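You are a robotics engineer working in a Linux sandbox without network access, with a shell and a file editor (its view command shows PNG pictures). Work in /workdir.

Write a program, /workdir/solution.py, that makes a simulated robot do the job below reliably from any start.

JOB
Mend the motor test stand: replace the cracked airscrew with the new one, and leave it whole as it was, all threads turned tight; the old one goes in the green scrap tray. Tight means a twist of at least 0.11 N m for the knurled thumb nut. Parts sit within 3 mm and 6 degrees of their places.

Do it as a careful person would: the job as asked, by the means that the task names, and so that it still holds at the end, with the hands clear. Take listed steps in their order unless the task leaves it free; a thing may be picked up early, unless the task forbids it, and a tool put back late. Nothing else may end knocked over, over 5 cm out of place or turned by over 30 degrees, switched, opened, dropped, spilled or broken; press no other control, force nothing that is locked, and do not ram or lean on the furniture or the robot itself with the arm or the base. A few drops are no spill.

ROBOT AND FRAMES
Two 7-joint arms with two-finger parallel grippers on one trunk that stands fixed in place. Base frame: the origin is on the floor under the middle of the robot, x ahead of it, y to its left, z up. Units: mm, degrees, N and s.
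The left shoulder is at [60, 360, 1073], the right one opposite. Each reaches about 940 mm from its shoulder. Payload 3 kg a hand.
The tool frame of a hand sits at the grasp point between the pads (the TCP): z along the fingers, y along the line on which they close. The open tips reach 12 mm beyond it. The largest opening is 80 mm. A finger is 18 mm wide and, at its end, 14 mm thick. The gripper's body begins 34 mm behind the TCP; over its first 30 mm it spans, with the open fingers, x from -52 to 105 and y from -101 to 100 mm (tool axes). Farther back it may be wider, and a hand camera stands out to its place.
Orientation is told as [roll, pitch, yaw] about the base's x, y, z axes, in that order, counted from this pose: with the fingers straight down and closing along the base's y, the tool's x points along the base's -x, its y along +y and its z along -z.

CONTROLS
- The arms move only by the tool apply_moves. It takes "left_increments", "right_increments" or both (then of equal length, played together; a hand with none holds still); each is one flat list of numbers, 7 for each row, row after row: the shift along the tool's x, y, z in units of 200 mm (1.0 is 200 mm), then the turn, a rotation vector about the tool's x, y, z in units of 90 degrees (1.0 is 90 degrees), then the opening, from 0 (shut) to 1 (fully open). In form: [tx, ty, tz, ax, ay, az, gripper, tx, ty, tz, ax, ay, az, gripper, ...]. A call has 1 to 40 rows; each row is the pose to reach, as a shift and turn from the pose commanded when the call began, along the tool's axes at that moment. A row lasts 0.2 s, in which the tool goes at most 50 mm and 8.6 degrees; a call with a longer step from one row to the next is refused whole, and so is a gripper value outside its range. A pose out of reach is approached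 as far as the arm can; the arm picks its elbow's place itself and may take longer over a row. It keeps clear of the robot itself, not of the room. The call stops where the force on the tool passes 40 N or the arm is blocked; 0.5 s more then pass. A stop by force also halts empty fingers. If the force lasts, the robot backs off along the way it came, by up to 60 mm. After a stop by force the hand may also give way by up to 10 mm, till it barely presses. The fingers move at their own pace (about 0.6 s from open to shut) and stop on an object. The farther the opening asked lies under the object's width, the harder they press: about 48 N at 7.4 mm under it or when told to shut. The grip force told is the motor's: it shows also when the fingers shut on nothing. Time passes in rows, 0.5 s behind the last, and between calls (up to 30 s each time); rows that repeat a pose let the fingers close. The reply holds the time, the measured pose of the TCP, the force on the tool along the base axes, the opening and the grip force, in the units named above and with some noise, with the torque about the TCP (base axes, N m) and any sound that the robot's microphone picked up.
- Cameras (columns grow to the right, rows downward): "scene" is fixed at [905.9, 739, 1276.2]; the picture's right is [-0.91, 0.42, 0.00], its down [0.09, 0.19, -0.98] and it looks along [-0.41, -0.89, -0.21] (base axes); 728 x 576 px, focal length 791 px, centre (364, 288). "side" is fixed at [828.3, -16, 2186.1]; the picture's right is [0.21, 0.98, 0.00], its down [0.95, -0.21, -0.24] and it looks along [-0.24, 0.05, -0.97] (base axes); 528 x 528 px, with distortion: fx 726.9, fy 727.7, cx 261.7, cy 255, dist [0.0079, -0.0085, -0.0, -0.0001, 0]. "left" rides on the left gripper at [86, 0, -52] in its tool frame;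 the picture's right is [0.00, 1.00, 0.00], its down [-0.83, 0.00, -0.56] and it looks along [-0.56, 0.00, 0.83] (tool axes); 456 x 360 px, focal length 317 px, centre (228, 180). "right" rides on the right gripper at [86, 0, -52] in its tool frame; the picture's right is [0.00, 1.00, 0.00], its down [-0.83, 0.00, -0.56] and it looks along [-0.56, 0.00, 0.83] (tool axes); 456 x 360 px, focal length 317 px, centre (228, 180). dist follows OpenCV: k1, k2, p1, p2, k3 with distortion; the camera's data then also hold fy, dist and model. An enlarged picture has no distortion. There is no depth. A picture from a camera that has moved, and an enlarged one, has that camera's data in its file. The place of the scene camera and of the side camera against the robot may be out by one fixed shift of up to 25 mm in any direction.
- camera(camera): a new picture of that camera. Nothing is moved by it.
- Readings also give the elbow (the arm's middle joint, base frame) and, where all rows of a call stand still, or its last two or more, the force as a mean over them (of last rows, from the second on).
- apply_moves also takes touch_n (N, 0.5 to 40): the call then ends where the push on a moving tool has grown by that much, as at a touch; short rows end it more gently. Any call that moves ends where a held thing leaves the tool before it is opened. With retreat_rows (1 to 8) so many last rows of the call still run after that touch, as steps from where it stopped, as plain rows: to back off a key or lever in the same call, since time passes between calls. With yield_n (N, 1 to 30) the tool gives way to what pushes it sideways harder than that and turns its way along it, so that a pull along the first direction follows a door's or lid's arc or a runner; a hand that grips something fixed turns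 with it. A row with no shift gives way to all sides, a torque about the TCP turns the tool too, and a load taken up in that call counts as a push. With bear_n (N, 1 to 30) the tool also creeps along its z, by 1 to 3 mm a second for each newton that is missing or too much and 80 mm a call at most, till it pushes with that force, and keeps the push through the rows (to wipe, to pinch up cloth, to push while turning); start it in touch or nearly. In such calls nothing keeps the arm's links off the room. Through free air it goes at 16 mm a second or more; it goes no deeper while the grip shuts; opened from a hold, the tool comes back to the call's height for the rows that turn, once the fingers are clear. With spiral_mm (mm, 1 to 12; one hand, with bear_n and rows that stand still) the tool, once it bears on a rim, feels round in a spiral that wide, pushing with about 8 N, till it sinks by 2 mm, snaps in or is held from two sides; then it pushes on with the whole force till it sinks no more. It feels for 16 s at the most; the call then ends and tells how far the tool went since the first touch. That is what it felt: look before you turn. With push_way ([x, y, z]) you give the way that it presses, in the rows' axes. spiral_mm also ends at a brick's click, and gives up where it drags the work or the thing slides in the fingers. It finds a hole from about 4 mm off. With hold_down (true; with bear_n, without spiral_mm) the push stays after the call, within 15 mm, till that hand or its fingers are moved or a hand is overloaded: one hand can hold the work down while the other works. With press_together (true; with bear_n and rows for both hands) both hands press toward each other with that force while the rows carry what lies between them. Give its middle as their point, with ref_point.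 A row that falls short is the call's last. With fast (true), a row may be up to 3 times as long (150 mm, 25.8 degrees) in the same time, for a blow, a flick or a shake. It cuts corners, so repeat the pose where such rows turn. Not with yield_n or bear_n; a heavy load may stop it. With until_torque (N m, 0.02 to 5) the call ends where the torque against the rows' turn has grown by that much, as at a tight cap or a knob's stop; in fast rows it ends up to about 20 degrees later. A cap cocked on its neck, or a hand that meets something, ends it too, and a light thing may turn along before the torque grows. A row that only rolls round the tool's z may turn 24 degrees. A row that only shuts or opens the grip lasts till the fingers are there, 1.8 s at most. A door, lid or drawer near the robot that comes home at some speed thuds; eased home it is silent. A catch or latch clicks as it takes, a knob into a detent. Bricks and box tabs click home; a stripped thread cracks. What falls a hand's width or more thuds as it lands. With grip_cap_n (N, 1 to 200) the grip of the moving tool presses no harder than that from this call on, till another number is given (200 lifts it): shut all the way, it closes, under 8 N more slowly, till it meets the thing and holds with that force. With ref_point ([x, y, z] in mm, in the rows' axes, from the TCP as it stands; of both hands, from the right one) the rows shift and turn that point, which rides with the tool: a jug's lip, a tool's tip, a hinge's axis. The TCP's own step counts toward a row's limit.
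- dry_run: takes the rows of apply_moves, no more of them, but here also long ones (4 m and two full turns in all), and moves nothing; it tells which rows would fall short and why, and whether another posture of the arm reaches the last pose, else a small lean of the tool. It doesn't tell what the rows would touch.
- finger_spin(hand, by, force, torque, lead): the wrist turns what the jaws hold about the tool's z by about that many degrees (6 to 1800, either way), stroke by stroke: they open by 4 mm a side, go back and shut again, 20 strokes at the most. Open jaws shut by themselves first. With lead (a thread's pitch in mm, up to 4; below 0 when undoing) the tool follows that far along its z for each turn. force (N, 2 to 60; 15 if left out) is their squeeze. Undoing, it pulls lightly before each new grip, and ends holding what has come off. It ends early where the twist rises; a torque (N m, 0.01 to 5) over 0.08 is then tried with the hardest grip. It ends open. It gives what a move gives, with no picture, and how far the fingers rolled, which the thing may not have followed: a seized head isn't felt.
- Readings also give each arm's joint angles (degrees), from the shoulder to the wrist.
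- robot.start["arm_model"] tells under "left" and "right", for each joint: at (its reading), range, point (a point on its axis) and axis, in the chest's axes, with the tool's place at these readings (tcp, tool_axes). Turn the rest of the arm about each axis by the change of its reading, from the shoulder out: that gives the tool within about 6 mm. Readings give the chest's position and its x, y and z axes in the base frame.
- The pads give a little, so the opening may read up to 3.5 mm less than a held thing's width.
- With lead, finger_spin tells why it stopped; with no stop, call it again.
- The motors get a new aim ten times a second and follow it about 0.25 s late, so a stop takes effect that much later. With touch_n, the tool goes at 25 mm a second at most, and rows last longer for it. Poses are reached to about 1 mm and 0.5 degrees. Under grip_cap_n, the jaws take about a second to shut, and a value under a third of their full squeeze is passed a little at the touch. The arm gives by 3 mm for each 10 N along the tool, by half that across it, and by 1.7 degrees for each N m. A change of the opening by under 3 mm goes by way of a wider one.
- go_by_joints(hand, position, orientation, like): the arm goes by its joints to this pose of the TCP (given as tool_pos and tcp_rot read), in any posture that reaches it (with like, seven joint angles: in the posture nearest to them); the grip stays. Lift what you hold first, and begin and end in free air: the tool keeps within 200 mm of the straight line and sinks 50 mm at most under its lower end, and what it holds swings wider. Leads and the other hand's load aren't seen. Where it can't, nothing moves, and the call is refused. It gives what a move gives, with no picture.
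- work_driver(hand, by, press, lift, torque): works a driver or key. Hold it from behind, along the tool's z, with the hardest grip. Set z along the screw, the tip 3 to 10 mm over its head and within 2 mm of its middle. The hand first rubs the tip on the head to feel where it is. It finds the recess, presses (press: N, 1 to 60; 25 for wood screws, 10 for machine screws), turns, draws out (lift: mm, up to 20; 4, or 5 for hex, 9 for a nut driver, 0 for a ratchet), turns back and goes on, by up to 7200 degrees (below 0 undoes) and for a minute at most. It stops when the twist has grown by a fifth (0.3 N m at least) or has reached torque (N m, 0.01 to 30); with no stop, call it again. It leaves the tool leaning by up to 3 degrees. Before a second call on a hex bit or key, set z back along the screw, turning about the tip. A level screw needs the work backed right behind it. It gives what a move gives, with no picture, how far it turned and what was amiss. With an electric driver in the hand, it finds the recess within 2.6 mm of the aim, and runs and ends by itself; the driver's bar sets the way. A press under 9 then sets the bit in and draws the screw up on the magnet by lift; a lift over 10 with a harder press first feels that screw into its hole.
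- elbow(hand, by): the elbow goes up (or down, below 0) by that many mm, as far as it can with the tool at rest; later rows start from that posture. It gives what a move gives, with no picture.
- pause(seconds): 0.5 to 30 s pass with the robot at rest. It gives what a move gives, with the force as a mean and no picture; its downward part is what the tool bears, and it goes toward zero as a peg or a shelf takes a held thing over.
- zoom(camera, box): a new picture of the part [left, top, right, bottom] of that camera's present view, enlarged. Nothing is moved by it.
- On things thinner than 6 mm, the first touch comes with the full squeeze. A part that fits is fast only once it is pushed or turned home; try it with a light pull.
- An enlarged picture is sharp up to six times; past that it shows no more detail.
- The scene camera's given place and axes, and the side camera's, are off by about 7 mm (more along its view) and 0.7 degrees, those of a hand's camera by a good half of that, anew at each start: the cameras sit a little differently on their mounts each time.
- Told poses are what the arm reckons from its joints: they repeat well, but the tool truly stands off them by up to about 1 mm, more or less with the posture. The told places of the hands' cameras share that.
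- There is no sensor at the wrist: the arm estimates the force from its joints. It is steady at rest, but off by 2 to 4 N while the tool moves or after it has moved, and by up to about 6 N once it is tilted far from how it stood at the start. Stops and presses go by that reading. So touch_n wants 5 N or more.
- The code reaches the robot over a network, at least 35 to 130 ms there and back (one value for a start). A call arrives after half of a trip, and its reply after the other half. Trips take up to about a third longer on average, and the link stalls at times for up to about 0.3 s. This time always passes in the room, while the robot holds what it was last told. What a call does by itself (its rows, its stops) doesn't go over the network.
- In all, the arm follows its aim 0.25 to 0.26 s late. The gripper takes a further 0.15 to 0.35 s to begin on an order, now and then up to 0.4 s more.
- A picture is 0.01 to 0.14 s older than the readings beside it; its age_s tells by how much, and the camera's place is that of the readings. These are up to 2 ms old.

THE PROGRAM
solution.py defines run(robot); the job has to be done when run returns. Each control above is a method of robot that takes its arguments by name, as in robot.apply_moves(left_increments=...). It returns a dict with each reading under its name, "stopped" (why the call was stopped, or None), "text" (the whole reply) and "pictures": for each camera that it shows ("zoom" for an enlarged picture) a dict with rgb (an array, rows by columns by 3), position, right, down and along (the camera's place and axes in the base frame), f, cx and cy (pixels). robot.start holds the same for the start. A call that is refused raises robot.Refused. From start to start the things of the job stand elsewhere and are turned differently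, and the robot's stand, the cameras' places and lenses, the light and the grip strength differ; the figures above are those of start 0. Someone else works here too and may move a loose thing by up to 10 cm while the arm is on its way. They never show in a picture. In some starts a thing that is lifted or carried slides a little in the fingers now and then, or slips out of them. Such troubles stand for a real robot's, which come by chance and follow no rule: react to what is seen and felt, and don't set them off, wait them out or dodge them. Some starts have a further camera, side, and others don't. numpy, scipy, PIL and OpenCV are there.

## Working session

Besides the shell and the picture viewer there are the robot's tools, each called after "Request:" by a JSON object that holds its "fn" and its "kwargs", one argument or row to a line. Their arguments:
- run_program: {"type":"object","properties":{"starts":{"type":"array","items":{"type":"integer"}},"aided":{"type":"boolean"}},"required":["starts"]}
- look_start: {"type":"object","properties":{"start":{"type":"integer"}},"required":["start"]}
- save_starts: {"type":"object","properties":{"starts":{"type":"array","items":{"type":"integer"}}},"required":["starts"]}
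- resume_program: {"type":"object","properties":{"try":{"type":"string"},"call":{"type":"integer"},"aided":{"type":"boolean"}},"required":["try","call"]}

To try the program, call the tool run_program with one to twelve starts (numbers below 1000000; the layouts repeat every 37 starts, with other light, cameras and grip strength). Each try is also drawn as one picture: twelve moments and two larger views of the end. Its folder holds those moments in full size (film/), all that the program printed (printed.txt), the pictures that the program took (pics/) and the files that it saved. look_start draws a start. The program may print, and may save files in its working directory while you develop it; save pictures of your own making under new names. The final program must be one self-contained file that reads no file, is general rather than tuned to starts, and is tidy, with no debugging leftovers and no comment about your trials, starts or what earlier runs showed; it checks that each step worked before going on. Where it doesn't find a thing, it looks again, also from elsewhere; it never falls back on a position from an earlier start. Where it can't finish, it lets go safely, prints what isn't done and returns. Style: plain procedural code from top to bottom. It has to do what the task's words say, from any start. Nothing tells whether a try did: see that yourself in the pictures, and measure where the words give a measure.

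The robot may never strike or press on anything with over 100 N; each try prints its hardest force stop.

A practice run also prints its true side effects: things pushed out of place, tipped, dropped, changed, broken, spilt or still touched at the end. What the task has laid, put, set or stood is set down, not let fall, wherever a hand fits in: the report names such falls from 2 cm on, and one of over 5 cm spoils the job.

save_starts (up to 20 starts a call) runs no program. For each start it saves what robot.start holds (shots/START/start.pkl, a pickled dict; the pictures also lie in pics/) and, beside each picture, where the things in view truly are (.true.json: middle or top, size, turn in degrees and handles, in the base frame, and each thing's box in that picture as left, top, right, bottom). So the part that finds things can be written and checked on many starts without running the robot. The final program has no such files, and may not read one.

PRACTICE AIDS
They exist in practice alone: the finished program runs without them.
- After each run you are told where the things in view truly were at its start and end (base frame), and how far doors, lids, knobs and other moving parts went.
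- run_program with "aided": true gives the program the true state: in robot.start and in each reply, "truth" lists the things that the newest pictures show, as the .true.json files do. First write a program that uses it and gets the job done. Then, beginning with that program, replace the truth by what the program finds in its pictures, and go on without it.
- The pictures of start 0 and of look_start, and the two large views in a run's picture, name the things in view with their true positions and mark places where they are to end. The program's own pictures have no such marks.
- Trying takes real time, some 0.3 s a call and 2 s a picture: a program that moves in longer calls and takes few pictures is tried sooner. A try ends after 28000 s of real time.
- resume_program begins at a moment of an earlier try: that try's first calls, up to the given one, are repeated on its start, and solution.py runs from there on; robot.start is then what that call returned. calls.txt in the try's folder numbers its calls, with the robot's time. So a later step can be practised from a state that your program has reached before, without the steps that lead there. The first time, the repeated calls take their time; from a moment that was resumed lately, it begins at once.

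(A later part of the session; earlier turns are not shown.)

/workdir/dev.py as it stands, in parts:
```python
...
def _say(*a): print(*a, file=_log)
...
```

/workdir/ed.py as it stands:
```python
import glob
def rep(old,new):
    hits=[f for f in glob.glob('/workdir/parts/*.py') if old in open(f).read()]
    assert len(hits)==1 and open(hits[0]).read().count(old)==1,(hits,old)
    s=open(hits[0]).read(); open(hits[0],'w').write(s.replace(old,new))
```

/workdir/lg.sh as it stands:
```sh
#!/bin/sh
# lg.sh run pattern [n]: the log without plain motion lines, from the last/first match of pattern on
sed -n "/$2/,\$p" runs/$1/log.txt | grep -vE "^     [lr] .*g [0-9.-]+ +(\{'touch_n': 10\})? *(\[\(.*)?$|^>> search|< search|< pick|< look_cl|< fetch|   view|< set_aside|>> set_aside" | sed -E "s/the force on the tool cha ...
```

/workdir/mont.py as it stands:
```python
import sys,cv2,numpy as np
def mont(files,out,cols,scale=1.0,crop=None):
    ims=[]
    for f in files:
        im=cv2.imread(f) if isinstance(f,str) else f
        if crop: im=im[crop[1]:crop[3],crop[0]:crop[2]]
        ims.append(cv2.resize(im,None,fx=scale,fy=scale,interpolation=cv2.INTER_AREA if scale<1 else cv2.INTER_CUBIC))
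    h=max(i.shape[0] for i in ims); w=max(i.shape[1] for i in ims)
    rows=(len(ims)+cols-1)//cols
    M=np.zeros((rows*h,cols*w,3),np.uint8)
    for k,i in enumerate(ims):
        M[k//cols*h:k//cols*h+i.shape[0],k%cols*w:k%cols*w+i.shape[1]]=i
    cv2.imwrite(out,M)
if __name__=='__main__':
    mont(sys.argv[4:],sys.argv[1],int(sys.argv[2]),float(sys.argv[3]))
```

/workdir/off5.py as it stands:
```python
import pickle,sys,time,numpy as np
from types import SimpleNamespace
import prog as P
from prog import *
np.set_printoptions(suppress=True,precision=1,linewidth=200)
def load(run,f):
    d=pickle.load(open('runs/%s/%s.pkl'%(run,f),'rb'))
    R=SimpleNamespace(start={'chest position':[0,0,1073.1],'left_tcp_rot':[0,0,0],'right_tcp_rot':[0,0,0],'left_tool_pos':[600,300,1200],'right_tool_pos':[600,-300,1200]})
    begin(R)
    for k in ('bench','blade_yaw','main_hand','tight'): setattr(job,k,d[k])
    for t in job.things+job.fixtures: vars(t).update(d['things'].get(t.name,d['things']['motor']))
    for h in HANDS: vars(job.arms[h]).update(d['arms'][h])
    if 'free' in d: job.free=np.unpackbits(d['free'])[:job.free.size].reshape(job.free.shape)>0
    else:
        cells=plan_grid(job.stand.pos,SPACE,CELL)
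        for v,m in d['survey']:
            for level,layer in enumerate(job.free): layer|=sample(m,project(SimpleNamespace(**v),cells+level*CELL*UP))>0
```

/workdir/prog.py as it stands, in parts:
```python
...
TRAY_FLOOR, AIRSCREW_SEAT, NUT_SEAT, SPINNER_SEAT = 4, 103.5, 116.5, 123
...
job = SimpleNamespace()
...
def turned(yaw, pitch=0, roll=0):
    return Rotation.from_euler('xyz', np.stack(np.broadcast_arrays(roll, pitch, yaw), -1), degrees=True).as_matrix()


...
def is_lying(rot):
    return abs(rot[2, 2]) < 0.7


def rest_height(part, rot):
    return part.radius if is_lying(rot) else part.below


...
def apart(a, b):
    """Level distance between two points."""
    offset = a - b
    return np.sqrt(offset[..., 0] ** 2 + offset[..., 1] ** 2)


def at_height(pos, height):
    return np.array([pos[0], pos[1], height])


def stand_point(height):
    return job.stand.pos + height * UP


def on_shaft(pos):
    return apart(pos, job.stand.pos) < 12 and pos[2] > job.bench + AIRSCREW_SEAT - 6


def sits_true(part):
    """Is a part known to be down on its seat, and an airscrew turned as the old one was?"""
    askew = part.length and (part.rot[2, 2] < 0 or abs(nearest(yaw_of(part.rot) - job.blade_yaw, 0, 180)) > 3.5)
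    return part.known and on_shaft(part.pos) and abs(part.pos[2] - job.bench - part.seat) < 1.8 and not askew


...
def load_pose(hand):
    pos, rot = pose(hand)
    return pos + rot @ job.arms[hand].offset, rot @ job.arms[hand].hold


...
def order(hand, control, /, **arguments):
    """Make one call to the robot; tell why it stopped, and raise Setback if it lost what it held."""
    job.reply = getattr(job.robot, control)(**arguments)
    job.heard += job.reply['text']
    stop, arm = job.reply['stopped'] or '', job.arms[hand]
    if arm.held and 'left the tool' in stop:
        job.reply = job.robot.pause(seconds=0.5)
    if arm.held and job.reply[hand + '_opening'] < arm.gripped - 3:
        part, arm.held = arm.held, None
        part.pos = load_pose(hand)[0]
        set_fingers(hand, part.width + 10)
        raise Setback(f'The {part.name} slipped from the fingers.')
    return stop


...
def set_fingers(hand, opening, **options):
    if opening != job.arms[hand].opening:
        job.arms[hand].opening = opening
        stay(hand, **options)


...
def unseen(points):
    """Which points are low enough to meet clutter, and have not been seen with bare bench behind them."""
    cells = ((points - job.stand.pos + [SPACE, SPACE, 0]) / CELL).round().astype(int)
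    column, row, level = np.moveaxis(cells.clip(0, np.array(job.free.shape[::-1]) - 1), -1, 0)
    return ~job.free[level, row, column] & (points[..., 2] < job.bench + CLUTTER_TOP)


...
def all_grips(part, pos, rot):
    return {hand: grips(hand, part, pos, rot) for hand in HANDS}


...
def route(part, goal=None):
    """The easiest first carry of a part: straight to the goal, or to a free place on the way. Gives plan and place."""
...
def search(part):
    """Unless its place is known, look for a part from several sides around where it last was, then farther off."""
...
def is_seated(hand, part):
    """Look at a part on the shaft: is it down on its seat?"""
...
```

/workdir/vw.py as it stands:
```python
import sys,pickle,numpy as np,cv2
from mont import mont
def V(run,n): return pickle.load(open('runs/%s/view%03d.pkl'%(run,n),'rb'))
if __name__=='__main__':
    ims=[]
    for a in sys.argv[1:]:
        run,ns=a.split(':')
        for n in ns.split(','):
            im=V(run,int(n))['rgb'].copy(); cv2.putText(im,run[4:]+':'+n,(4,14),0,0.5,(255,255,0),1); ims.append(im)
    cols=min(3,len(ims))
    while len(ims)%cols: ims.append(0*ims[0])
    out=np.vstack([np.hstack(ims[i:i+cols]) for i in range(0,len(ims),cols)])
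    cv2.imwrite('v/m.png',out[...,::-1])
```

```bash
cd /workdir; sed -n '449,600p' runs/039_start151/log.txt | grep -v ">> search\|< search\|   view" | sed -E "s/the force on the tool changed.*/touch/; s/'push_way.*\} //; s/ j[-0-9,]+//; s/\{'hand': 'left', //; s/, 'lead.*\} / /" | grep -v "grip_cap_n': 200" | cut -c1-230 | head -75; python3 vw.py 039_start151:47,48,49,51,53,54
```

```text
  < grasp_nut -> G(y-65 p0 l0 s0 c0.00)
     l 760.6 [609.6, 104.9, 991.2] [-0.4, 0.7, -66.3] F [0.7, 0.9, -0.8] o 31.5 g 0.1 'by': 900, 'force': 15, 'torque': 0.2 ['fingers rolled: 900.0', 'strokes: 7'] 
     l 762.1 [609.3, 105.4, 994.9] [-0.3, 0.2, -66.3] F [0.8, 2.1, 0.2] o 32.3 g 0.1   
     l 825.8 [610.2, 105.4, 994.8] [0.1, 0.2, -67.0] F [0.4, -0.2, 0.0] o 31.1 g 0.0 'by': 900, 'force': 25, 'torque': 0.2 ['fingers rolled: 900.0', 'strokes: 7'] 
     l 827.4 [610.4, 105.2, 994.7] [0.2, -0.3, -67.0] F [-0.5, -0.2, -0.9] o 33.2 g 0.0   
     l 830.9 [610.5, 105.4, 994.4] [0.1, -0.3, -67.0] F [0.2, 0.5, 0.2] o 18.9 g 22.1 'by': 900, 'force': 30, 'torque': 0.2 ['fingers rolled: 0.0', 'strokes: 0', 'stopped: the grip shut on nothing'] 
     l 832.5 [609.9, 105.1, 1044.2] [0.0, 0.1, -67.0] F [0.6, -0.2, 1.4] o 33.0 g 0.0   
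  < is_seated left thumb nut -> True @[609.9 105.1 984.4] R(114.7,1.00)
  < is_seated left new airscrew -> False @[611.4 105.8 971.9] R(120.0,1.00)
  < fit_nut -> False
STATE 16 fit_nut 832.5
>> fit_nut
     l 836.0 [506.6, 115.5, 1097.6] [0.0, 0.1, -4.9] F [1.0, 0.8, 0.0] o 33.0 g 0.1   
     l 838.0 [506.6, 115.5, 1097.6] [0.0, 0.1, -4.9] F [0.7, 0.2, -0.4] o 79.4 g 0.1   
     l 842.2 [620.5, 210.8, 1097.5] [0.0, -0.4, -95.1] F [-0.4, 0.5, 0.0] o 79.4 g 0.0   
  < spot (view50,view51) new airscrew -> True @[609.4 105.8 971.2] R(178.8,1.00)
   truth [610. 105. 971.] rel [ -0.1  -0.2 103.3] -1.0 tilt 0
>> swing_airscrew 114.69
     l 849.5 [540.6, 111.3, 1002.7] [0.3, -0.1, -1.5] F [1.7, 1.6, 0.8] o 79.4 g 0.1   
     l 851.3 [540.6, 111.3, 1003.0] [0.3, -0.1, -1.5] F [0.9, 2.2, 0.4] o 36.5 g 0.1   
     l 853.6 [540.3, 111.2, 977.8] [0.1, -0.2, -1.1] F [0.8, 1.3, -0.1] o 36.5 g 0.0 {'touch_n': 8}  
     l 855.5 [540.3, 111.2, 977.9] [0.1, -0.2, -1.1] F [1.0, 1.6, 0.7] o 20.6 g 0.1   
     l 861.8 [584.1, 171.0, 978.3] [-0.3, 0.2, -65.0] F [-0.2, 0.2, 0.2] o 20.6 g 0.1 {'touch_n': 10}  
     l 863.6 [584.1, 170.8, 978.2] [-0.2, -0.1, -65.0] F [0.4, 1.0, -0.4] o 36.5 g 0.0   
     l 865.1 [584.3, 171.2, 1003.1] [-0.2, -0.2, -65.5] F [-0.5, 0.6, 0.7] o 36.5 g 0.1   
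  < swing_airscrew -> None
  < fit_nut -> False
STATE 17 fit_nut 865.1
>> fit_nut
     l 868.7 [504.2, 114.5, 1097.4] [0.3, -0.2, -5.1] F [0.9, 1.7, -1.1] o 36.5 g 0.1   
     l 870.8 [504.2, 114.5, 1097.4] [0.3, -0.2, -5.1] F [1.1, 2.1, -0.7] o 79.8 g 0.0   
     l 874.8 [618.0, 211.1, 1097.5] [-0.4, -0.1, -95.1] F [1.7, 0.3, -0.9] o 79.8 g 0.0   
  < spot (view52,view53) new airscrew -> True @[610.2 105.2 971.2] R(116.4,1.00)
   truth [611. 105. 971.] rel [  0.9  -0.2 103.3] -63.0 tilt 0
>> grasp_nut
     l 879.5 [610.8, 104.7, 1057.0] [0.1, 0.1, -64.7] F [-0.1, 0.0, 0.3] o 37.2 g 0.1   
     l 880.5 [610.0, 106.1, 1057.1] [0.1, 0.0, -65.2] F [-0.1, 0.4, 0.0] o 37.2 g 0.1 {'touch_n': 10}  
  < confirm view54 thumb nut -> True @[609.4 105.3 984.2] R(114.7,1.00)
  < look_closely left thumb nut G(y-65 p0 l0 s0 c0.00) -> True @[609.4 105.3 984.2] R(114.7,1.00)
     l 885.4 [610.2, 104.8, 991.4] [0.1, 0.0, -64.7] F [0.5, 1.3, -0.5] o 37.2 g 0.1 {'touch_n': 10}  
  < reach_down left thumb nut G(y-65 p0 l0 s0 c0.00) -> True @[610.1 105.2 984.2] R(114.7,1.00)
  < grasp_nut -> G(y-65 p0 l0 s0 c0.00)
     l 941.5 [609.8, 104.7, 991.1] [-0.1, 0.4, 117.0] F [0.2, 1.7, -0.8] o 31.5 g 0.1 'by': 900, 'force': 15, 'torque': 0.2 ['fingers rolled: 900.0', 'strokes: 6'] 
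     l 943.2 [609.6, 105.0, 994.2] [0.0, 0.1, 117.0] F [0.2, 1.1, -0.2] o 32.5 g 0.1   
     l 1006.5 [609.4, 104.9, 993.1] [-0.4, 0.0, 136.8] F [1.1, 0.6, 0.0] o 31.3 g 0.1 'by': 900, 'force': 25, 'torque': 0.2 ['fingers rolled: 880.0', 'strokes: 6'] 
     l 1007.8 [609.7, 105.0, 994.3] [0.0, -0.1, 136.8] F [1.6, 0.5, 0.4] o 35.3 g 0.1   
     l 1073.5 [610.0, 104.6, 994.2] [-0.2, 0.3, 136.7] F [0.3, -0.1, -1.4] o 31.1 g 0.0 'by': 900, 'force': 30, 'torque': 0.2 ['fingers rolled: 900.0', 'strokes: 6'] 
     l 1075.3 [610.1, 105.0, 994.2] [0.3, -0.1, 136.8] F [0.5, 0.6, 2.3] o 33.0 g 0.0   
     l 1138.6 [611.0, 104.9, 993.1] [-0.1, -0.2, 136.8] F [1.0, 0.9, -3.0] o 30.9 g 0.1 'by': 900, 'force': 45, 'torque': 0.2 ['fingers rolled: 900.0', 'strokes: 6'] 
     l 1140.5 [609.7, 104.5, 995.1] [0.0, 0.1, 136.9] F [0.0, -1.2, -0.2] o 32.8 g 0.1   
     l 1203.0 [609.8, 104.3, 994.9] [-0.3, 0.8, 136.4] F [-0.4, 2.1, 1.1] o 29.6 g 0.0 'by': 900, 'force': 45, 'torque': 0.2 ['fingers rolled: 900.0', 'strokes: 6'] 
     l 1204.6 [610.5, 105.1, 994.4] [0.1, 0.2, 136.4] F [1.3, 0.6, 0.3] o 32.8 g 0.1   
     l 1206.2 [609.5, 104.6, 1044.1] [0.0, -0.3, 136.4] F [0.3, -0.7, 0.4] o 32.8 g 0.0   
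  < is_seated left thumb nut -> True @[609.6 104.7 984.1] R(114.7,1.00)
  < is_seated left new airscrew -> False @[610.  105.1 965.8] R(120.9,1.00)
  < fit_nut -> False
STATE 18 fit_nut 1206.2
>> fit_nut
     l 1211.7 [533.6, 112.3, 1083.4] [0.1, -0.3, -63.0] F [1.6, 1.6, -0.8] o 32.8 g 0.0   
     l 1214.5 [505.0, 113.9, 1097.8] [0.1, 0.3, -5.3] F [0.1, 0.4, 0.8] o 32.8 g 0.1   
     l 1216.6 [504.5, 114.8, 1098.3] [0.1, 0.3, -5.3] F [0.9, 0.5, 1.4] o 80.0 g 0.1   
     l 1220.6 [619.3, 209.8, 1097.8] [-0.1, 0.2, -95.3] F [-0.6, 1.4, 0.6] o 80.0 g 0.2   
  < spot (view57,view58) new airscrew -> True @[608.8 104.7 971.2] R(-104.9,1.00)
   truth [609. 105. 971.] rel [ -1.1  -0.2 103.3] 75.0 tilt 0
>> swing_airscrew 114.69
     l 1226.2 [633.3, 171.4, 1003.7] [0.1, -0.2, -104.7] F [-1.1, 1.1, 0.3] o 80.0 g 0.1   
     l 1228.2 [633.2, 171.4, 1003.8] [0.1, -0.2, -104.7] F [0.0, 0.9, -0.3] o 35.7 g 0.0   
     l 1230.5 [632.2, 171.9, 977.8] [0.1, -0.2, -104.7] F [1.0, 0.2, 1.3] o 35.7 g 0.1 {'touch_n': 8}  
     l 1232.3 [632.3, 172.0, 977.7] [0.1, -0.2, -105.2] F [1.3, 0.7, 2.2] o 19.5 g 0.1   
     l 1237.2 [584.6, 170.2, 978.3] [0.1, 0.3, -65.3] F [1.7, 1.2, 0.3] o 19.5 g 0.1 {'touch_n': 10}  
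     l 1238.8 [584.7, 170.2, 978.3] [0.1, 0.3, -65.3] F [0.7, 0.7, 0.2] o 35.7 g 0.1   
     l 1240.3 [584.2, 170.4, 1003.0] [0.1, -0.2, -65.3] F [-0.1, 1.7, 0.0] o 35.7 g 0.2   
  < swing_airscrew -> None
  < fit_nut -> False
STATE 19 fit_nut 1240.3
```

View /workdir/v/m.png

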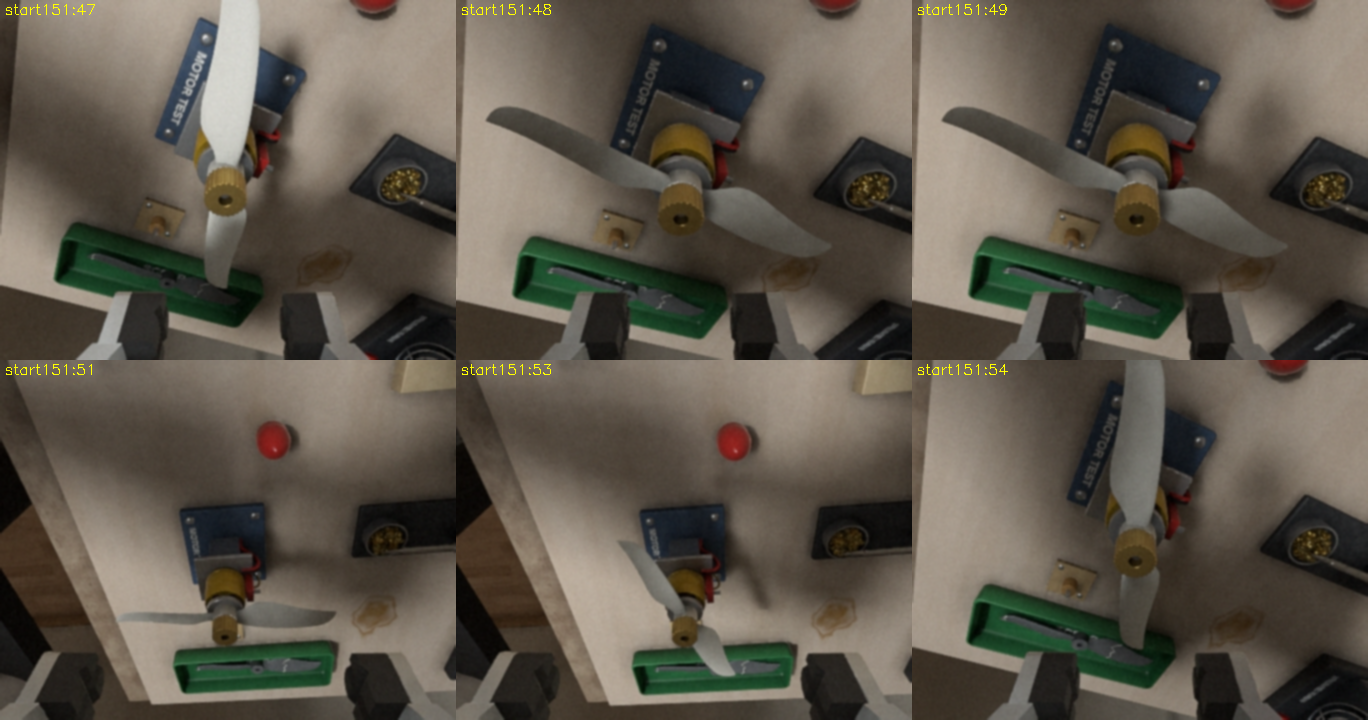

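```bash
cd /workdir; cat > q1.py <<'E'
import glob,re
for f in sorted(glob.glob('runs/*/log.txt')):
    L=open(f).read().split('\n')
    for i,l in enumerate(L):
        if re.match(r'>> slide_on .* 8$',l):
            blk=L[i:i+70]
            tr=[re.search(r'\[\(\[([^\]]*)\], ([-\d.]+), (\d+)\)\]',x) for x in blk[:8]]
            tr=[t for t in tr if t]
            spins=[x for x in blk if "'by': 900" in x]
            res=[('T' if 'stopped: the tw' in x or 'torque asked' in x else '-') for x in spins]
            if tr and (int(tr[-1][3])>20 or 'p0 ' not in l): print(f[5:-8],l[12:],tr[-1][1],'tilt',tr[-1][3],''.join(res),[x[-80:] for x in spins if 'stopped' in x][:1])
E
python3 q1.py; grep -n -A6 ">> slide_on .* 8$" runs/039_start153/log.txt | cut -c1-330; grep -i -m5 "crack[s ]\|sound\|heard" runs/039_start151/log.txt | grep -v "cracked" | cut -c1-250
```

```text
012_start15 left thumb nut -65.00 8 760.0, 55.0, 990.0 tilt 0 --T [", 'strokes: 6', 'stopped: the twist at the wrist rose to the torque asked for'] "]
014_start17 left thumb nut -65.00 8 710.0, 55.0, 990.0 tilt 0 --T [", 'strokes: 6', 'stopped: the twist at the wrist rose to the torque asked for'] "]
014_start21 left thumb nut -65.00 8 710.0, 55.0, 990.0 tilt 0 --T [", 'strokes: 5', 'stopped: the twist at the wrist rose to the torque asked for'] "]
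014_start22 left thumb nut -65.00 8 760.0, 105.0, 990.0 tilt 0 --T [", 'strokes: 5', 'stopped: the twist at the wrist rose to the torque asked for'] "]
014_start24 left thumb nut -65.00 8 710.0, 55.0, 990.0 tilt 0 --T [", 'strokes: 5', 'stopped: the twist at the wrist rose to the torque asked for'] "]
014_start28 left thumb nut -65.00 8 710.0, 55.0, 990.0 tilt 0 --T [", 'strokes: 5', 'stopped: the twist at the wrist rose to the torque asked for'] "]
016_start32 left G(y-110 p-15 l-15 a0 c1.86) 8 710.0, 5.0, 990.0 tilt 0 --T [", 'strokes: 5', 'stopped: the twist at the wrist rose to the torque asked for'] "]
018_start43 left G(y-170 p-15 l-15 a0 s0 c1.92) 8 710.0, 205.0, 990.0 tilt 0 --T [", 'strokes: 5', 'stopped: the twist at the wrist rose to the torque asked for'] "]
039_start150 left G(y-185 p0 l0 s0 c0.12) 8 712.0, 55.0, 1004.0 tilt 180  []
039_start151 left G(y-95 p-25 l-25 s0 c1.62) 8 610.0, 105.0, 984.0 tilt 179 --- ["1.0} ['fingers rolled: 0.0', 'strokes: 0', 'stopped: the grip shut on nothing'] "]
207:>> slide_on left G(y-80 p0 l0 s0 c0.01) 8
208-     l 402.9 [659.5, 4.6, 1013.2] [0.0, 0.0, -80.3] F [-1.0, 0.4, -1.0] j0,35,40 o 18.6 g 38.7   [([660.0, 5.0, 1007.0], -116.0, 1)]
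209-     l 405.2 [659.6, 4.8, 996.9] [0.1, 0.0, -79.8] F [-0.4, 1.4, 0.5] j0,36,39 o 18.6 g 37.6 {'touch_n': 6} ["stopped in row 8 (left hand): the force on the tool changed by as much as was asked; the commanded pose now lies on the row's line"] [([660.0, 5.0, 990.0], -116.0, 0)]
210-     l 422.4 [659.6, 4.9, 996.5] [-0.1, -0.6, -83.5] F [12.3, -10.7, 3.9] j0,35,39 o 18.6 g 38.1 {'bear_n': 8, 'spiral_mm': 3.5, 'push_way': [0.0, -0.0017453283658983086, 0.9999984769132877]} ['the left tool went since the first touch: [0.0, 0.0, -0.4]'] [([660.0, 5.0, 990.0], -119.0, 0)]
211-     l 429.4 [659.6, 4.9, 996.4] [0.2, -0.5, -83.1] F [-2.1, -0.6, -0.1] j0,35,38 o 18.6 g 38.0 {'bear_n': 8, 'spiral_mm': 3.5, 'push_way': [0.010471784116245789, 0.0017452326684366162, 0.9999436463623113]} ['the left tool went since the first touch: [0.0, 0.0, -0.1]', 'stopped in row 4 (left hand): it sank and bears again, 
212-  < slide_on -> True
213-     l 430.8 [659.6, 4.9, 996.4] [0.2, -0.5, -83.1] F [-1.5, -0.2, -0.7] j0,35,38 o 18.6 g 38.5 {'grip_cap_n': 200}  
     l 66.7 [610.9, 105.3, 1014.4] [0.3, -0.1, -155.0] F [-1.1, -1.0, 0.6] j10,13,15 o 26.7 g 39.1 {'touch_n': 35} ['heard: pop'] [([610.0, 105.0, 1019.0], -91.0, 1)]
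     l 581.2 [609.2, 104.8, 1012.1] [0.2, -0.2, -80.2] F [0.0, 1.7, 1.8] j69,18,-48 o 28.6 g 0.0  ['heard: thud'] 
```

```bash
cd /workdir; python3 - <<'E'
from ed import rep
rep('''    tilt = 0 if part.period == 180 and not part.length and not is_lying(part.rot) else tilt
''','')
rep('''"""Poses in which a part would rest on bare bench the same way up as now, the roomiest and nearest first."""''',
    '''"""Poses in which a part would rest on bare bench, tilted as little from now as it allows; the roomiest first."""''')
rep("tilts=(0, 90), leans=range(-90, 90, 5))","tilts=(0, 90), leans=range(-180, 180, 5), period=360)")
rep('''for yaw in range(0, part.period, 45)]''','''for yaw in range(0, 180 if part is job.nut else 360, 45)]''')
rep('''            rot = turned(yaw, tilt)
    for level''','''            rot = turned(yaw, tilt)
    if part is job.nut and rot[:, 2] @ part.rot[:, 2] < 0:      # its two ends look alike
        rot = rot @ turned(0, 180)
    for level''')
rep("        part.pos = load_pose(hand)[0]\n        set_fingers(hand, part.width + 10)","        part.pos, part.rot = load_pose(hand)[0], np.eye(3)\n        set_fingers(hand, part.width + 10)")
rep("        job.nut.pos, job.nut.known = stand_point(NUT_SEAT), False\n","        job.nut.pos, job.nut.rot, job.nut.known = stand_point(NUT_SEAT), np.eye(3), False\n")
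rep('''    if on_shaft(nut.pos):
        if not sits_true(job.new):
            swing''','''    if on_shaft(nut.pos) and nut.rot[2, 2] > 0:
        if not sits_true(job.new):
            swing''')
rep('''    return is_seated(hand, nut) and is_seated(hand, job.new) and job.tight
''','''    seated = [is_seated(hand, part) for part in (nut, job.new)]
    if seated[0] and not job.tight:
        print('The thumb nut turns on its seat without gripping; it is taken to be upside down.')
        nut.rot = turned(0, 180)
    return all(seated) and job.tight
''')
E
sed -i 's/part.pos = load_pose(hand)\[0\]/part.pos, part.rot = load_pose(hand)[0], np.eye(3)/' dropx.py
cat parts/*.py > prog.py; ./lg.sh 039_start150 "DROP 4" 200 175 | grep -v "^>> fit_nut\|< fit_nut\|>> fetch\|>> pick\|STATE" | head -70
```

```text
DROP 4 thumb nut [  0.   -0.2 138.3] t 1056.0
  < spot (view65,view66) thumb nut -> True @[834.2  84.6 877.8] R(-21.4,0.00)
   truth [834.  85. 878.] rel [124.   30.   10.2] 67.0 tilt 90
>> uncover thumb nut
  < uncover -> False @[834.2  84.6 877.8] R(-21.4,0.00)
  < route thumb nut ([710.   55.  984.3],R(-0.0,1.00)) -> ({hand=left cost=6.77 pick=G(y-171 p10 l-80 s30 c4.22) put=G(y-150 p10 l-80 s30 c2.50)},([730.  215.  877.8],R(-0.0,0
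END [710.   55.  867.8] 114.86344449997942 {'left': array([ 89.2,   0.5, -54.3]), 'right': array([ 86.1,   1.8, -52.6])}
```

```bash
cd /workdir; ./lg.sh 039_start147 "DROP 4" 30 175; grep STATE runs/039_start147/log.txt | tail -2
```

```text
DROP 4 spinner [ 49.8 109.4 144.1] t 766.5
STATE 17 fit_spinner 766.5
>> fit_spinner
  < spot (view43,view44) spinner -> True @[829.7  52.3 882.1] R(141.2,-0.35)
   truth [827.  59. 880.] rel [66.9  4.2 11.9] 50.0 tilt 107
>> fetch spinner ([760.1  54.8 991.1],R(-0.0,1.00))
>> uncover spinner
  < uncover -> False @[829.7  52.3 882.1] R(141.2,-0.35)
END [760.1  54.8 868.1] 114.69333329439162 {'left': array([ 88.2,   1.7, -57.7]), 'right': array([ 85.7,   0.2, -52.4])}
STATE 16 fit_spinner 745.2
STATE 17 fit_spinner 766.5
```

```bash
cd /workdir; grep -n "STATE.*fit_nut\|DROP" runs/039_start150/log.txt | tr '\n' ';' | cut -c1-1300; echo; ./lg.sh 039_start150 "DROP 1" 400 165 | grep -E "DROP|spot|truth|route|reach_down|confirm|uncover ->|set_down ->|touch|slide_on" | cut -c1-175 | sed -E 's/\(\[710.   55.  984.3\],R\(-0.0,1.00\)\)//' | head -90
```

```text
186:STATE 6 fit_nut 384.2;209:DROP 1 thumb nut [ -1.1   0.4 139.8] t 405.3;210:STATE 7 fit_nut 405.3;248:STATE 8 fit_nut 458.4;273:STATE 9 fit_nut 490.1;296:STATE 10 fit_nut 515.8;315:STATE 11 fit_nut 533.9;335:STATE 12 fit_nut 555.7;355:STATE 13 fit_nut 579.3;373:STATE 14 fit_nut 603.2;393:STATE 15 fit_nut 628.0;411:STATE 16 fit_nut 650.6;433:STATE 17 fit_nut 670.6;468:STATE 18 fit_nut 712.5;485:STATE 19 fit_nut 733.2;507:DROP 2 thumb nut [  0.3 153.8 197.4] t 757.9;508:STATE 20 fit_nut 757.9;535:STATE 21 fit_nut 789.3;575:STATE 22 fit_nut 839.5;592:STATE 23 fit_nut 860.6;614:DROP 3 thumb nut [ -4.6  43.3 175.3] t 887.3;615:STATE 24 fit_nut 887.3;683:STATE 25 fit_nut 979.2;704:STATE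 26 fit_nut 996.9;725:STATE 27 fit_nut 1012.3;746:STATE 28 fit_nut 1027.9;773:DROP 4 thumb nut [  0.   -0.2 138.3] t 1056.0;774:STATE 29 fit_nut 1056.0;

DROP 1 thumb nut [ -1.1   0.4 139.8] t 405.3
  < spot (view24,view25) thumb nut -> False @[ 708.9   55.3 1007.6] R(-0.0,1.00)
  < spot (view25,view24) thumb nut -> False @[ 708.9   55.3 1007.6] R(-0.0,1.00)
  < spot (view25,view26) thumb nut -> False @[ 708.9   55.3 1007.6] R(-0.0,1.00)
   truth [751. 230. 878.] rel [ 41.  175.   10.2] 72.0 tilt 90
  < spot (view26,view25) thumb nut -> False @[ 708.9   55.3 1007.6] R(-0.0,1.00)
   truth [751. 230. 878.] rel [ 41.  175.   10.2] 72.0 tilt 90
  < spot (view26,view27) thumb nut -> True @[751.7 231.3 877.8] R(163.6,0.00)
   truth [751. 230. 878.] rel [ 41.  175.   10.2] 72.0 tilt 90
  < route thumb nut  -> ({hand=left cost=6.46 pick=G(y-16 p15 l-75 s0 c2.60) put=G(y-20 p-75 l-75 s0 c3.86)},None) @[751.7 231.3 87
  < confirm view28 thumb nut -> True @[750.4 229.7 877.8] R(163.6,0.00)
     l 456.8 [754.0, 229.0, 905.9] [0.4, 14.6, -16.0] j-2,50,21 o 36.4 g 0.1 {'touch_n': 10} ["stopped in row 10 (left hand): touch
  < reach_down left thumb nut G(y-16 p15 l-75 s0 c2.60) -> False @[750.4 229.7 877.8] R(163.6,0.00)
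  < uncover -> False @[750.4 229.7 877.8] R(163.6,0.00)
  < route thumb nut  -> ({hand=left cost=8.72 pick=G(y-196 p-15 l75 s0 c4.76) put=G(y-185 p75 l75 s0 c3.93)},None) @[750.4 229.7 87
  < confirm view29 thumb nut -> True @[751.  229.8 877.8] R(162.8,0.00)
  < reach_down left thumb nut G(y-197 p-15 l75 s0 c4.76) -> False @[751.  229.8 877.8] R(162.8,0.00)
  < uncover -> False @[751.  229.8 877.8] R(162.8,0.00)
  < route thumb nut  -> ({hand=left cost=11.20 pick=G(y-197 p30 l-60 s0 c7.94) put=G(y-110 p-60 l-60 s0 c3.04)},None) @[751.  229.8
  < confirm view30 thumb nut -> True @[751.8 229.5 881.5] R(161.5,0.00)
     l 514.2 [746.4, 231.8, 906.8] [-0.5, 30.2, 161.3] j-29,38,38 o 25.3 g 0.1 {'touch_n': 10} ["stopped in row 10 (left hand): touch
  < reach_down left thumb nut G(y-198 p30 l-60 s0 c7.94) -> False @[751.8 229.5 881.5] R(161.5,0.00)
  < uncover -> False @[751.8 229.5 881.5] R(161.5,0.00)
  < route thumb nut  -> ({hand=left cost=12.85 pick=G(y-198 p45 l-45 s0 c10.29) put=G(y-125 p-45 l-45 s0 c2.37)},None) @[751.8 229.
  < confirm view31 thumb nut -> True @[750.9 230.6 890.8] R(161.5,0.00)
  < uncover -> False @[750.9 230.6 890.8] R(161.5,0.00)
  < route thumb nut  -> ({hand=left cost=7.83 pick=G(y-18 p15 l-75 s0 c3.97) put=G(y-20 p-75 l-75 s0 c3.86)},None) @[750.9 230.6 89
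  < confirm view32 thumb nut -> True @[748.7 230.2 882.2] R(162.3,0.00)
  < uncover -> False @[748.7 230.2 882.2] R(162.3,0.00)
  < route thumb nut  -> ({hand=left cost=12.95 pick=G(y-198 p45 l-45 s0 c10.39) put=G(y-125 p-45 l-45 s0 c2.37)},None) @[748.7 230.
  < confirm view33 thumb nut -> True @[751.2 232.3 891.6] R(162.3,0.00)
  < route thumb nut  -> ({hand=left cost=6.24 pick=G(y-18 p15 l-75 s0 c2.38) put=G(y-20 p-75 l-75 s0 c3.86)},None) @[751.2 232.3 89
  < confirm view34 thumb nut -> True @[748.4 230.5 883.1] R(160.8,0.00)
  < uncover -> False @[748.4 230.5 883.1] R(160.8,0.00)
  < route thumb nut  -> ({hand=left cost=12.71 pick=G(y-199 p45 l-45 s0 c10.15) put=G(y-125 p-45 l-45 s0 c2.37)},None) @[748.4 230.
  < confirm view35 thumb nut -> True @[751.2 232.2 891.1] R(161.4,0.00)
  < route thumb nut  -> ({hand=left cost=6.29 pick=G(y-19 p15 l-75 s0 c2.43) put=G(y-20 p-75 l-75 s0 c3.86)},None) @[751.2 232.2 89
  < confirm view36 thumb nut -> True @[750.6 230.1 877.8] R(163.7,0.00)
  < uncover -> False @[750.6 230.1 877.8] R(163.7,0.00)
  < route thumb nut  -> ({hand=left cost=12.99 pick=G(y-16 p15 l-75 s0 c9.12) put=G(y-20 p-75 l-75 s0 c3.86)},None) @[750.6 230.1 8
  < confirm view37 thumb nut -> True @[749.  230.1 881.1] R(163.1,0.00)
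     l 668.8 [751.2, 229.3, 902.2] [0.3, 14.7, -16.8] j0,49,16 o 25.3 g 0.0 {'touch_n': 10} ["stopped in row 12 (left hand): touch
  < reach_down left thumb nut G(y-17 p15 l-75 s0 c9.12) -> False @[749.  230.1 881.1] R(163.1,0.00)
  < uncover -> False @[749.  230.1 881.1] R(163.1,0.00)
  < route thumb nut  -> ({hand=left cost=6.07 pick=G(y-137 p-0 l-90 s60 c3.15) put=G(y-90 p0 l-90 s60 c2.81)},([710.  215.  877.8],
  < confirm view38 thumb nut -> True @[751.  229.8 877.8] R(163.1,0.00)
  < reach_down left thumb nut G(y-137 p-0 l-90 s60 c3.15) -> True @[751.  229.8 877.8] R(163.1,0.00)
     l 708.9 [711.1, 215.4, 881.9] [-0.1, 0.0, -89.8] j-11,36,27 o 13.8 g 41.2 {'touch_n': 6} ["stopped in row 15 (left hand): touch
  < confirm view39 thumb nut -> True @[711.6 223.1 885.1] R(4.1,0.00)
  < set_down -> True
  < route thumb nut  -> ({hand=left cost=5.78 pick=G(y4 p20 l-70 s0 c2.16) put=G(y-5 p-70 l-70 s0 c3.59)},None) @[711.6 223.1 885.1
  < confirm view40 thumb nut -> True @[709.1 216.9 881. ] R(1.0,0.00)
  < route thumb nut  -> ({hand=left cost=6.85 pick=G(y1 p25 l-65 s0 c3.52) put=G(y-5 p-65 l-65 s0 c3.32)},None) @[709.1 216.9 881. 
  < confirm view41 thumb nut -> True @[709.1 216.8 882.3] R(1.0,0.00)
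  < reach_down left thumb nut G(y1 p25 l-65 s0 c3.52) -> True @[709.1 216.8 882.3] R(1.0,0.00)
>> slide_on left G(y-5 p-65 l-65 s0 c3.32) 8
DROP 2 thumb nut [  0.3 153.8 197.4] t 757.9
  < spot (view42,view43) thumb nut -> True @[711.4 146.9 877.8] R(0.5,0.00)
   truth [711. 147. 878.] rel [ 1.  92.  10.2] -89.0 tilt 90
     l 779.5 [685.1, 120.0, 978.2] [-0.2, -0.3, -64.9] j49,30,-33 o 35.9 g 0.1 {'touch_n': 8}  
  < uncover -> True @[711.4 146.9 877.8] R(0.5,0.00)
  < spot (view44,view45) new airscrew -> True @[709.7  54.  971.3] R(159.3,1.00)
   truth [710.  55. 971.] rel [ -0.    0.  103.2] -21.0 tilt 0
  < route thumb nut  -> ({hand=left cost=5.80 pick=G(y-120 p-5 l85 s60 c2.89) put=G(y-90 p-5 l85 s60 c2.84)},([710.  195.  877.8],R
  < confirm view46 thumb nut -> True @[711.5 147.8 877.8] R(1.3,0.00)
  < reach_down left thumb nut G(y-119 p-5 l85 s60 c2.89) -> True @[711.5 147.8 877.8] R(1.3,0.00)
     l 835.9 [710.2, 195.3, 882.8] [0.0, -4.9, -89.7] j39,37,-29 o 13.8 g 41.1 {'touch_n': 6} ["stopped in row 16 (left hand): touch
  < confirm view47 thumb nut -> True @[710.7 201.2 882.1] R(3.1,0.00)
  < set_down -> True
  < route thumb nut  -> ({hand=left cost=6.05 pick=G(y3 p-10 l80 s0 c1.64) put=G(y70 p80 l80 s0 c4.25)},None) @[710.7 201.2 882.1] 
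  < confirm view48 thumb nut -> True @[709.6 194.4 877.8] R(-0.0,0.00)
  < route thumb nut  -> ({hand=left cost=6.94 pick=G(y0 p-10 l80 s0 c2.52) put=G(y70 p80 l80 s0 c4.25)},None) @[709.6 194.4 877.8] 
  < confirm view49 thumb nut -> True @[709.6 194.2 877.8] R(1.6,0.00)
  < reach_down left thumb nut G(y2 p-10 l80 s0 c2.52) -> True @[709.6 194.2 877.8] R(1.6,0.00)
>> slide_on left G(y70 p80 l80 s0 c4.25) 8
DROP 3 thumb nut [ -4.6  43.3 175.3] t 887.3
  < spot (view50,view51) thumb nut -> False @[ 705.4   98.2 1043.1] R(1.6,0.00)
  < spot (view51,view50) thumb nut -> False @[ 705.4   98.2 1043.1] R(1.6,0.00)
  < spot (view51,view52) thumb nut -> False @[ 705.4   98.2 1043.1] R(1.6,0.00)
  < spot (view52,view51) thumb nut -> False @[ 705.4   98.2 1043.1] R(1.6,0.00)
  < spot (view52,view53) thumb nut -> False @[ 705.4   98.2 1043.1] R(1.6,0.00)
   truth [724. 373. 875.] rel [ 14.  318.    7.2] -117.0 tilt 180
  < spot (view53,view52) thumb nut -> False @[ 705.4   98.2 1043.1] R(1.6,0.00)
   truth [724. 373. 875.] rel [ 14.  318.    7.2] -117.0 tilt 180
  < spot (view54,view55) thumb nut -> False @[ 705.4   98.2 1043.1] R(1.6,0.00)
   truth [724. 373. 875.] rel [ 14.  318.    7.2] -117.0 tilt 180
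  < spot (view55,view54) thumb nut -> False @[ 705.4   98.2 1043.1] R(1.6,0.00)
   truth [724. 373. 875.] rel [ 14.  318.    7.2] -117.0 tilt 180
  < spot (view55,view56) thumb nut -> False @[ 705.4   98.2 1043.1] R(1.6,0.00)
   truth [724. 373. 875.] rel [ 14.  318.    7.2] -117.0 tilt 180
```

```bash
cd /workdir; python3 - <<'E'
from ed import rep
rep("GOES = 24 ","GOES = 36 ")
rep('''    for level in (job.bench + rest_height(part, rot), job.bench + part.seat):
        if abs(pos[2] - level) < 3:
''','''    on_bench = not part.length and is_bare(pos)
    for level, slack in [(job.bench + rest_height(part, rot), 16 if on_bench else 3), (job.bench + part.seat, 3)]:
        if abs(pos[2] - level) < slack:
''')
rep("lowest = -5 if part.length or not unseen(at_height(pos, job.bench)[None])[0] else -25","lowest = -5 if part.length or is_bare(pos) else -25")
rep('''def approach(part, pos, rot, grip):''','''def is_bare(pos):
    """Has bare bench been seen under this point?"""
    return not unseen(at_height(pos, job.bench))


def approach(part, pos, rot, grip):''')
rep("        if np.linalg.norm(place - pos) < 10:\n","        if apart(place, pos) < 10:\n")
E
cat parts/*.py > prog.py; cat > t147.py <<'E'
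from off5 import *
load('039_start147','st17')
print(is_bare(job.stand.pos+[0,100,0]),is_bare(job.stand.pos))
sp=job.spinner; sp.pos=np.array([829.7,52.3,882.1]); sp.rot=turned(141.2,106); sp.known=True
def show(tag):
    print(tag,{h:(len(w),w[w.cost.argmin()] if len(w) else None) for h,w in all_grips(sp,sp.pos,sp.rot).items()})
show('now')
for r in (712,720,740): P.REACH=r; show(r)
P.REACH=705
for t in (-45,45,90):
    job.new.rot=turned(-65+t); show('swing %d'%t)
job.new.known=False; show('no airscrew')
# nut flip plans
for run,st in (('039_start147','st16'),('039_start151','st16'),('039_start153','st07'),('039_start145','st09')):
    load(run,st); n=job.nut; n.pos=stand_point(n.seat); n.rot=turned(0,180); n.known=True; job.new.pos=stand_point(103.5); job.new.rot=turned(-65); job.new.known=True
    for k in range(3):
        t=time.time(); pl,place=route(n,(stand_point(n.seat),np.eye(3))); print(run,pl.hand,pl.pick,pl.put,place and (place[0]-job.stand.pos,place[1][:,2]),round(time.time()-t))
        if not place: break
        n.pos,n.rot=place
E
python3 t147.py 2>&1 | cut -c1-250
```

```text
True False
now {'left': (0, None), 'right': (0, None)}
712 {'left': (0, None), 'right': (0, None)}
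720 {'left': (0, None), 'right': (0, None)}
740 {'left': (0, None), 'right': (0, None)}
swing -45 {'left': (0, None), 'right': (0, None)}
swing 45 {'left': (0, None), 'right': (0, None)}
swing 90 {'left': (0, None), 'right': (0, None)}
no airscrew {'left': (0, None), 'right': (0, None)}
039_start147 left (-110, -70.0, 110, 0, 3.572777777777778) (-150.0, 20.0, 110, 0, 1.600200585373332) (array([ 20., 160.,  10.]), array([0.9, 0.5, 0. ])) 15
039_start147 left (30.0, 15.0, -75, 0, 1.4626508697117138) (25, -75.0, -75, 0, 3.9025) None 16
039_start151 left (-140, -70.0, 110, 0, 3.6027777777777783) (-150.0, 20.0, 110, 0, 1.7352349169687304) (array([ 20., 160.,  10.]), array([0.9, 0.5, 0. ])) 22
039_start151 left (30.0, 20.0, -70, 0, 1.5485350783421494) (25, -70.0, -70, 0, 3.617777777777778) None 22
039_start153 left (-125, -70.0, 110, 0, 3.587777777777778) (-150.0, 20.0, 110, 0, 1.7352349169687311) (array([ 20., 160.,  10.]), array([0.9, 0.5, 0. ])) 21
039_start153 left (30.0, 15.0, -75, 0, 1.6065342318740292) (25, -75.0, -75, 0, 3.9025) None 20
039_start145 left (-110, -65.0, 115, 0, 3.301944444444444) (-120.0, 25.0, 115, 0, 1.6452777777777778) (array([ 80., 140.,  10.]), array([0.5, 0.9, 0. ])) 17
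039_start145 left (60.0, 20.0, -70, 0, 1.6446256156267895) (55, -70.0, -70, 0, 3.6477777777777782) None 17
```

```bash
cd /workdir; cat > flipx.py <<'E'

_flip = [True]
_fn = fit_nut
def fit_nut():
    if _flip[0]:
        _flip[0] = False; _say('FLIP'); job.nut.rot = turned(0, 180)
    return _fn()
E
cat prog.py dev.py flipx.py > solution.py; python3 -c "import solution" && rm -f log.txt; rm -rf parts_v3d; cp -r parts parts_v3d
```

```text
(no output)
```

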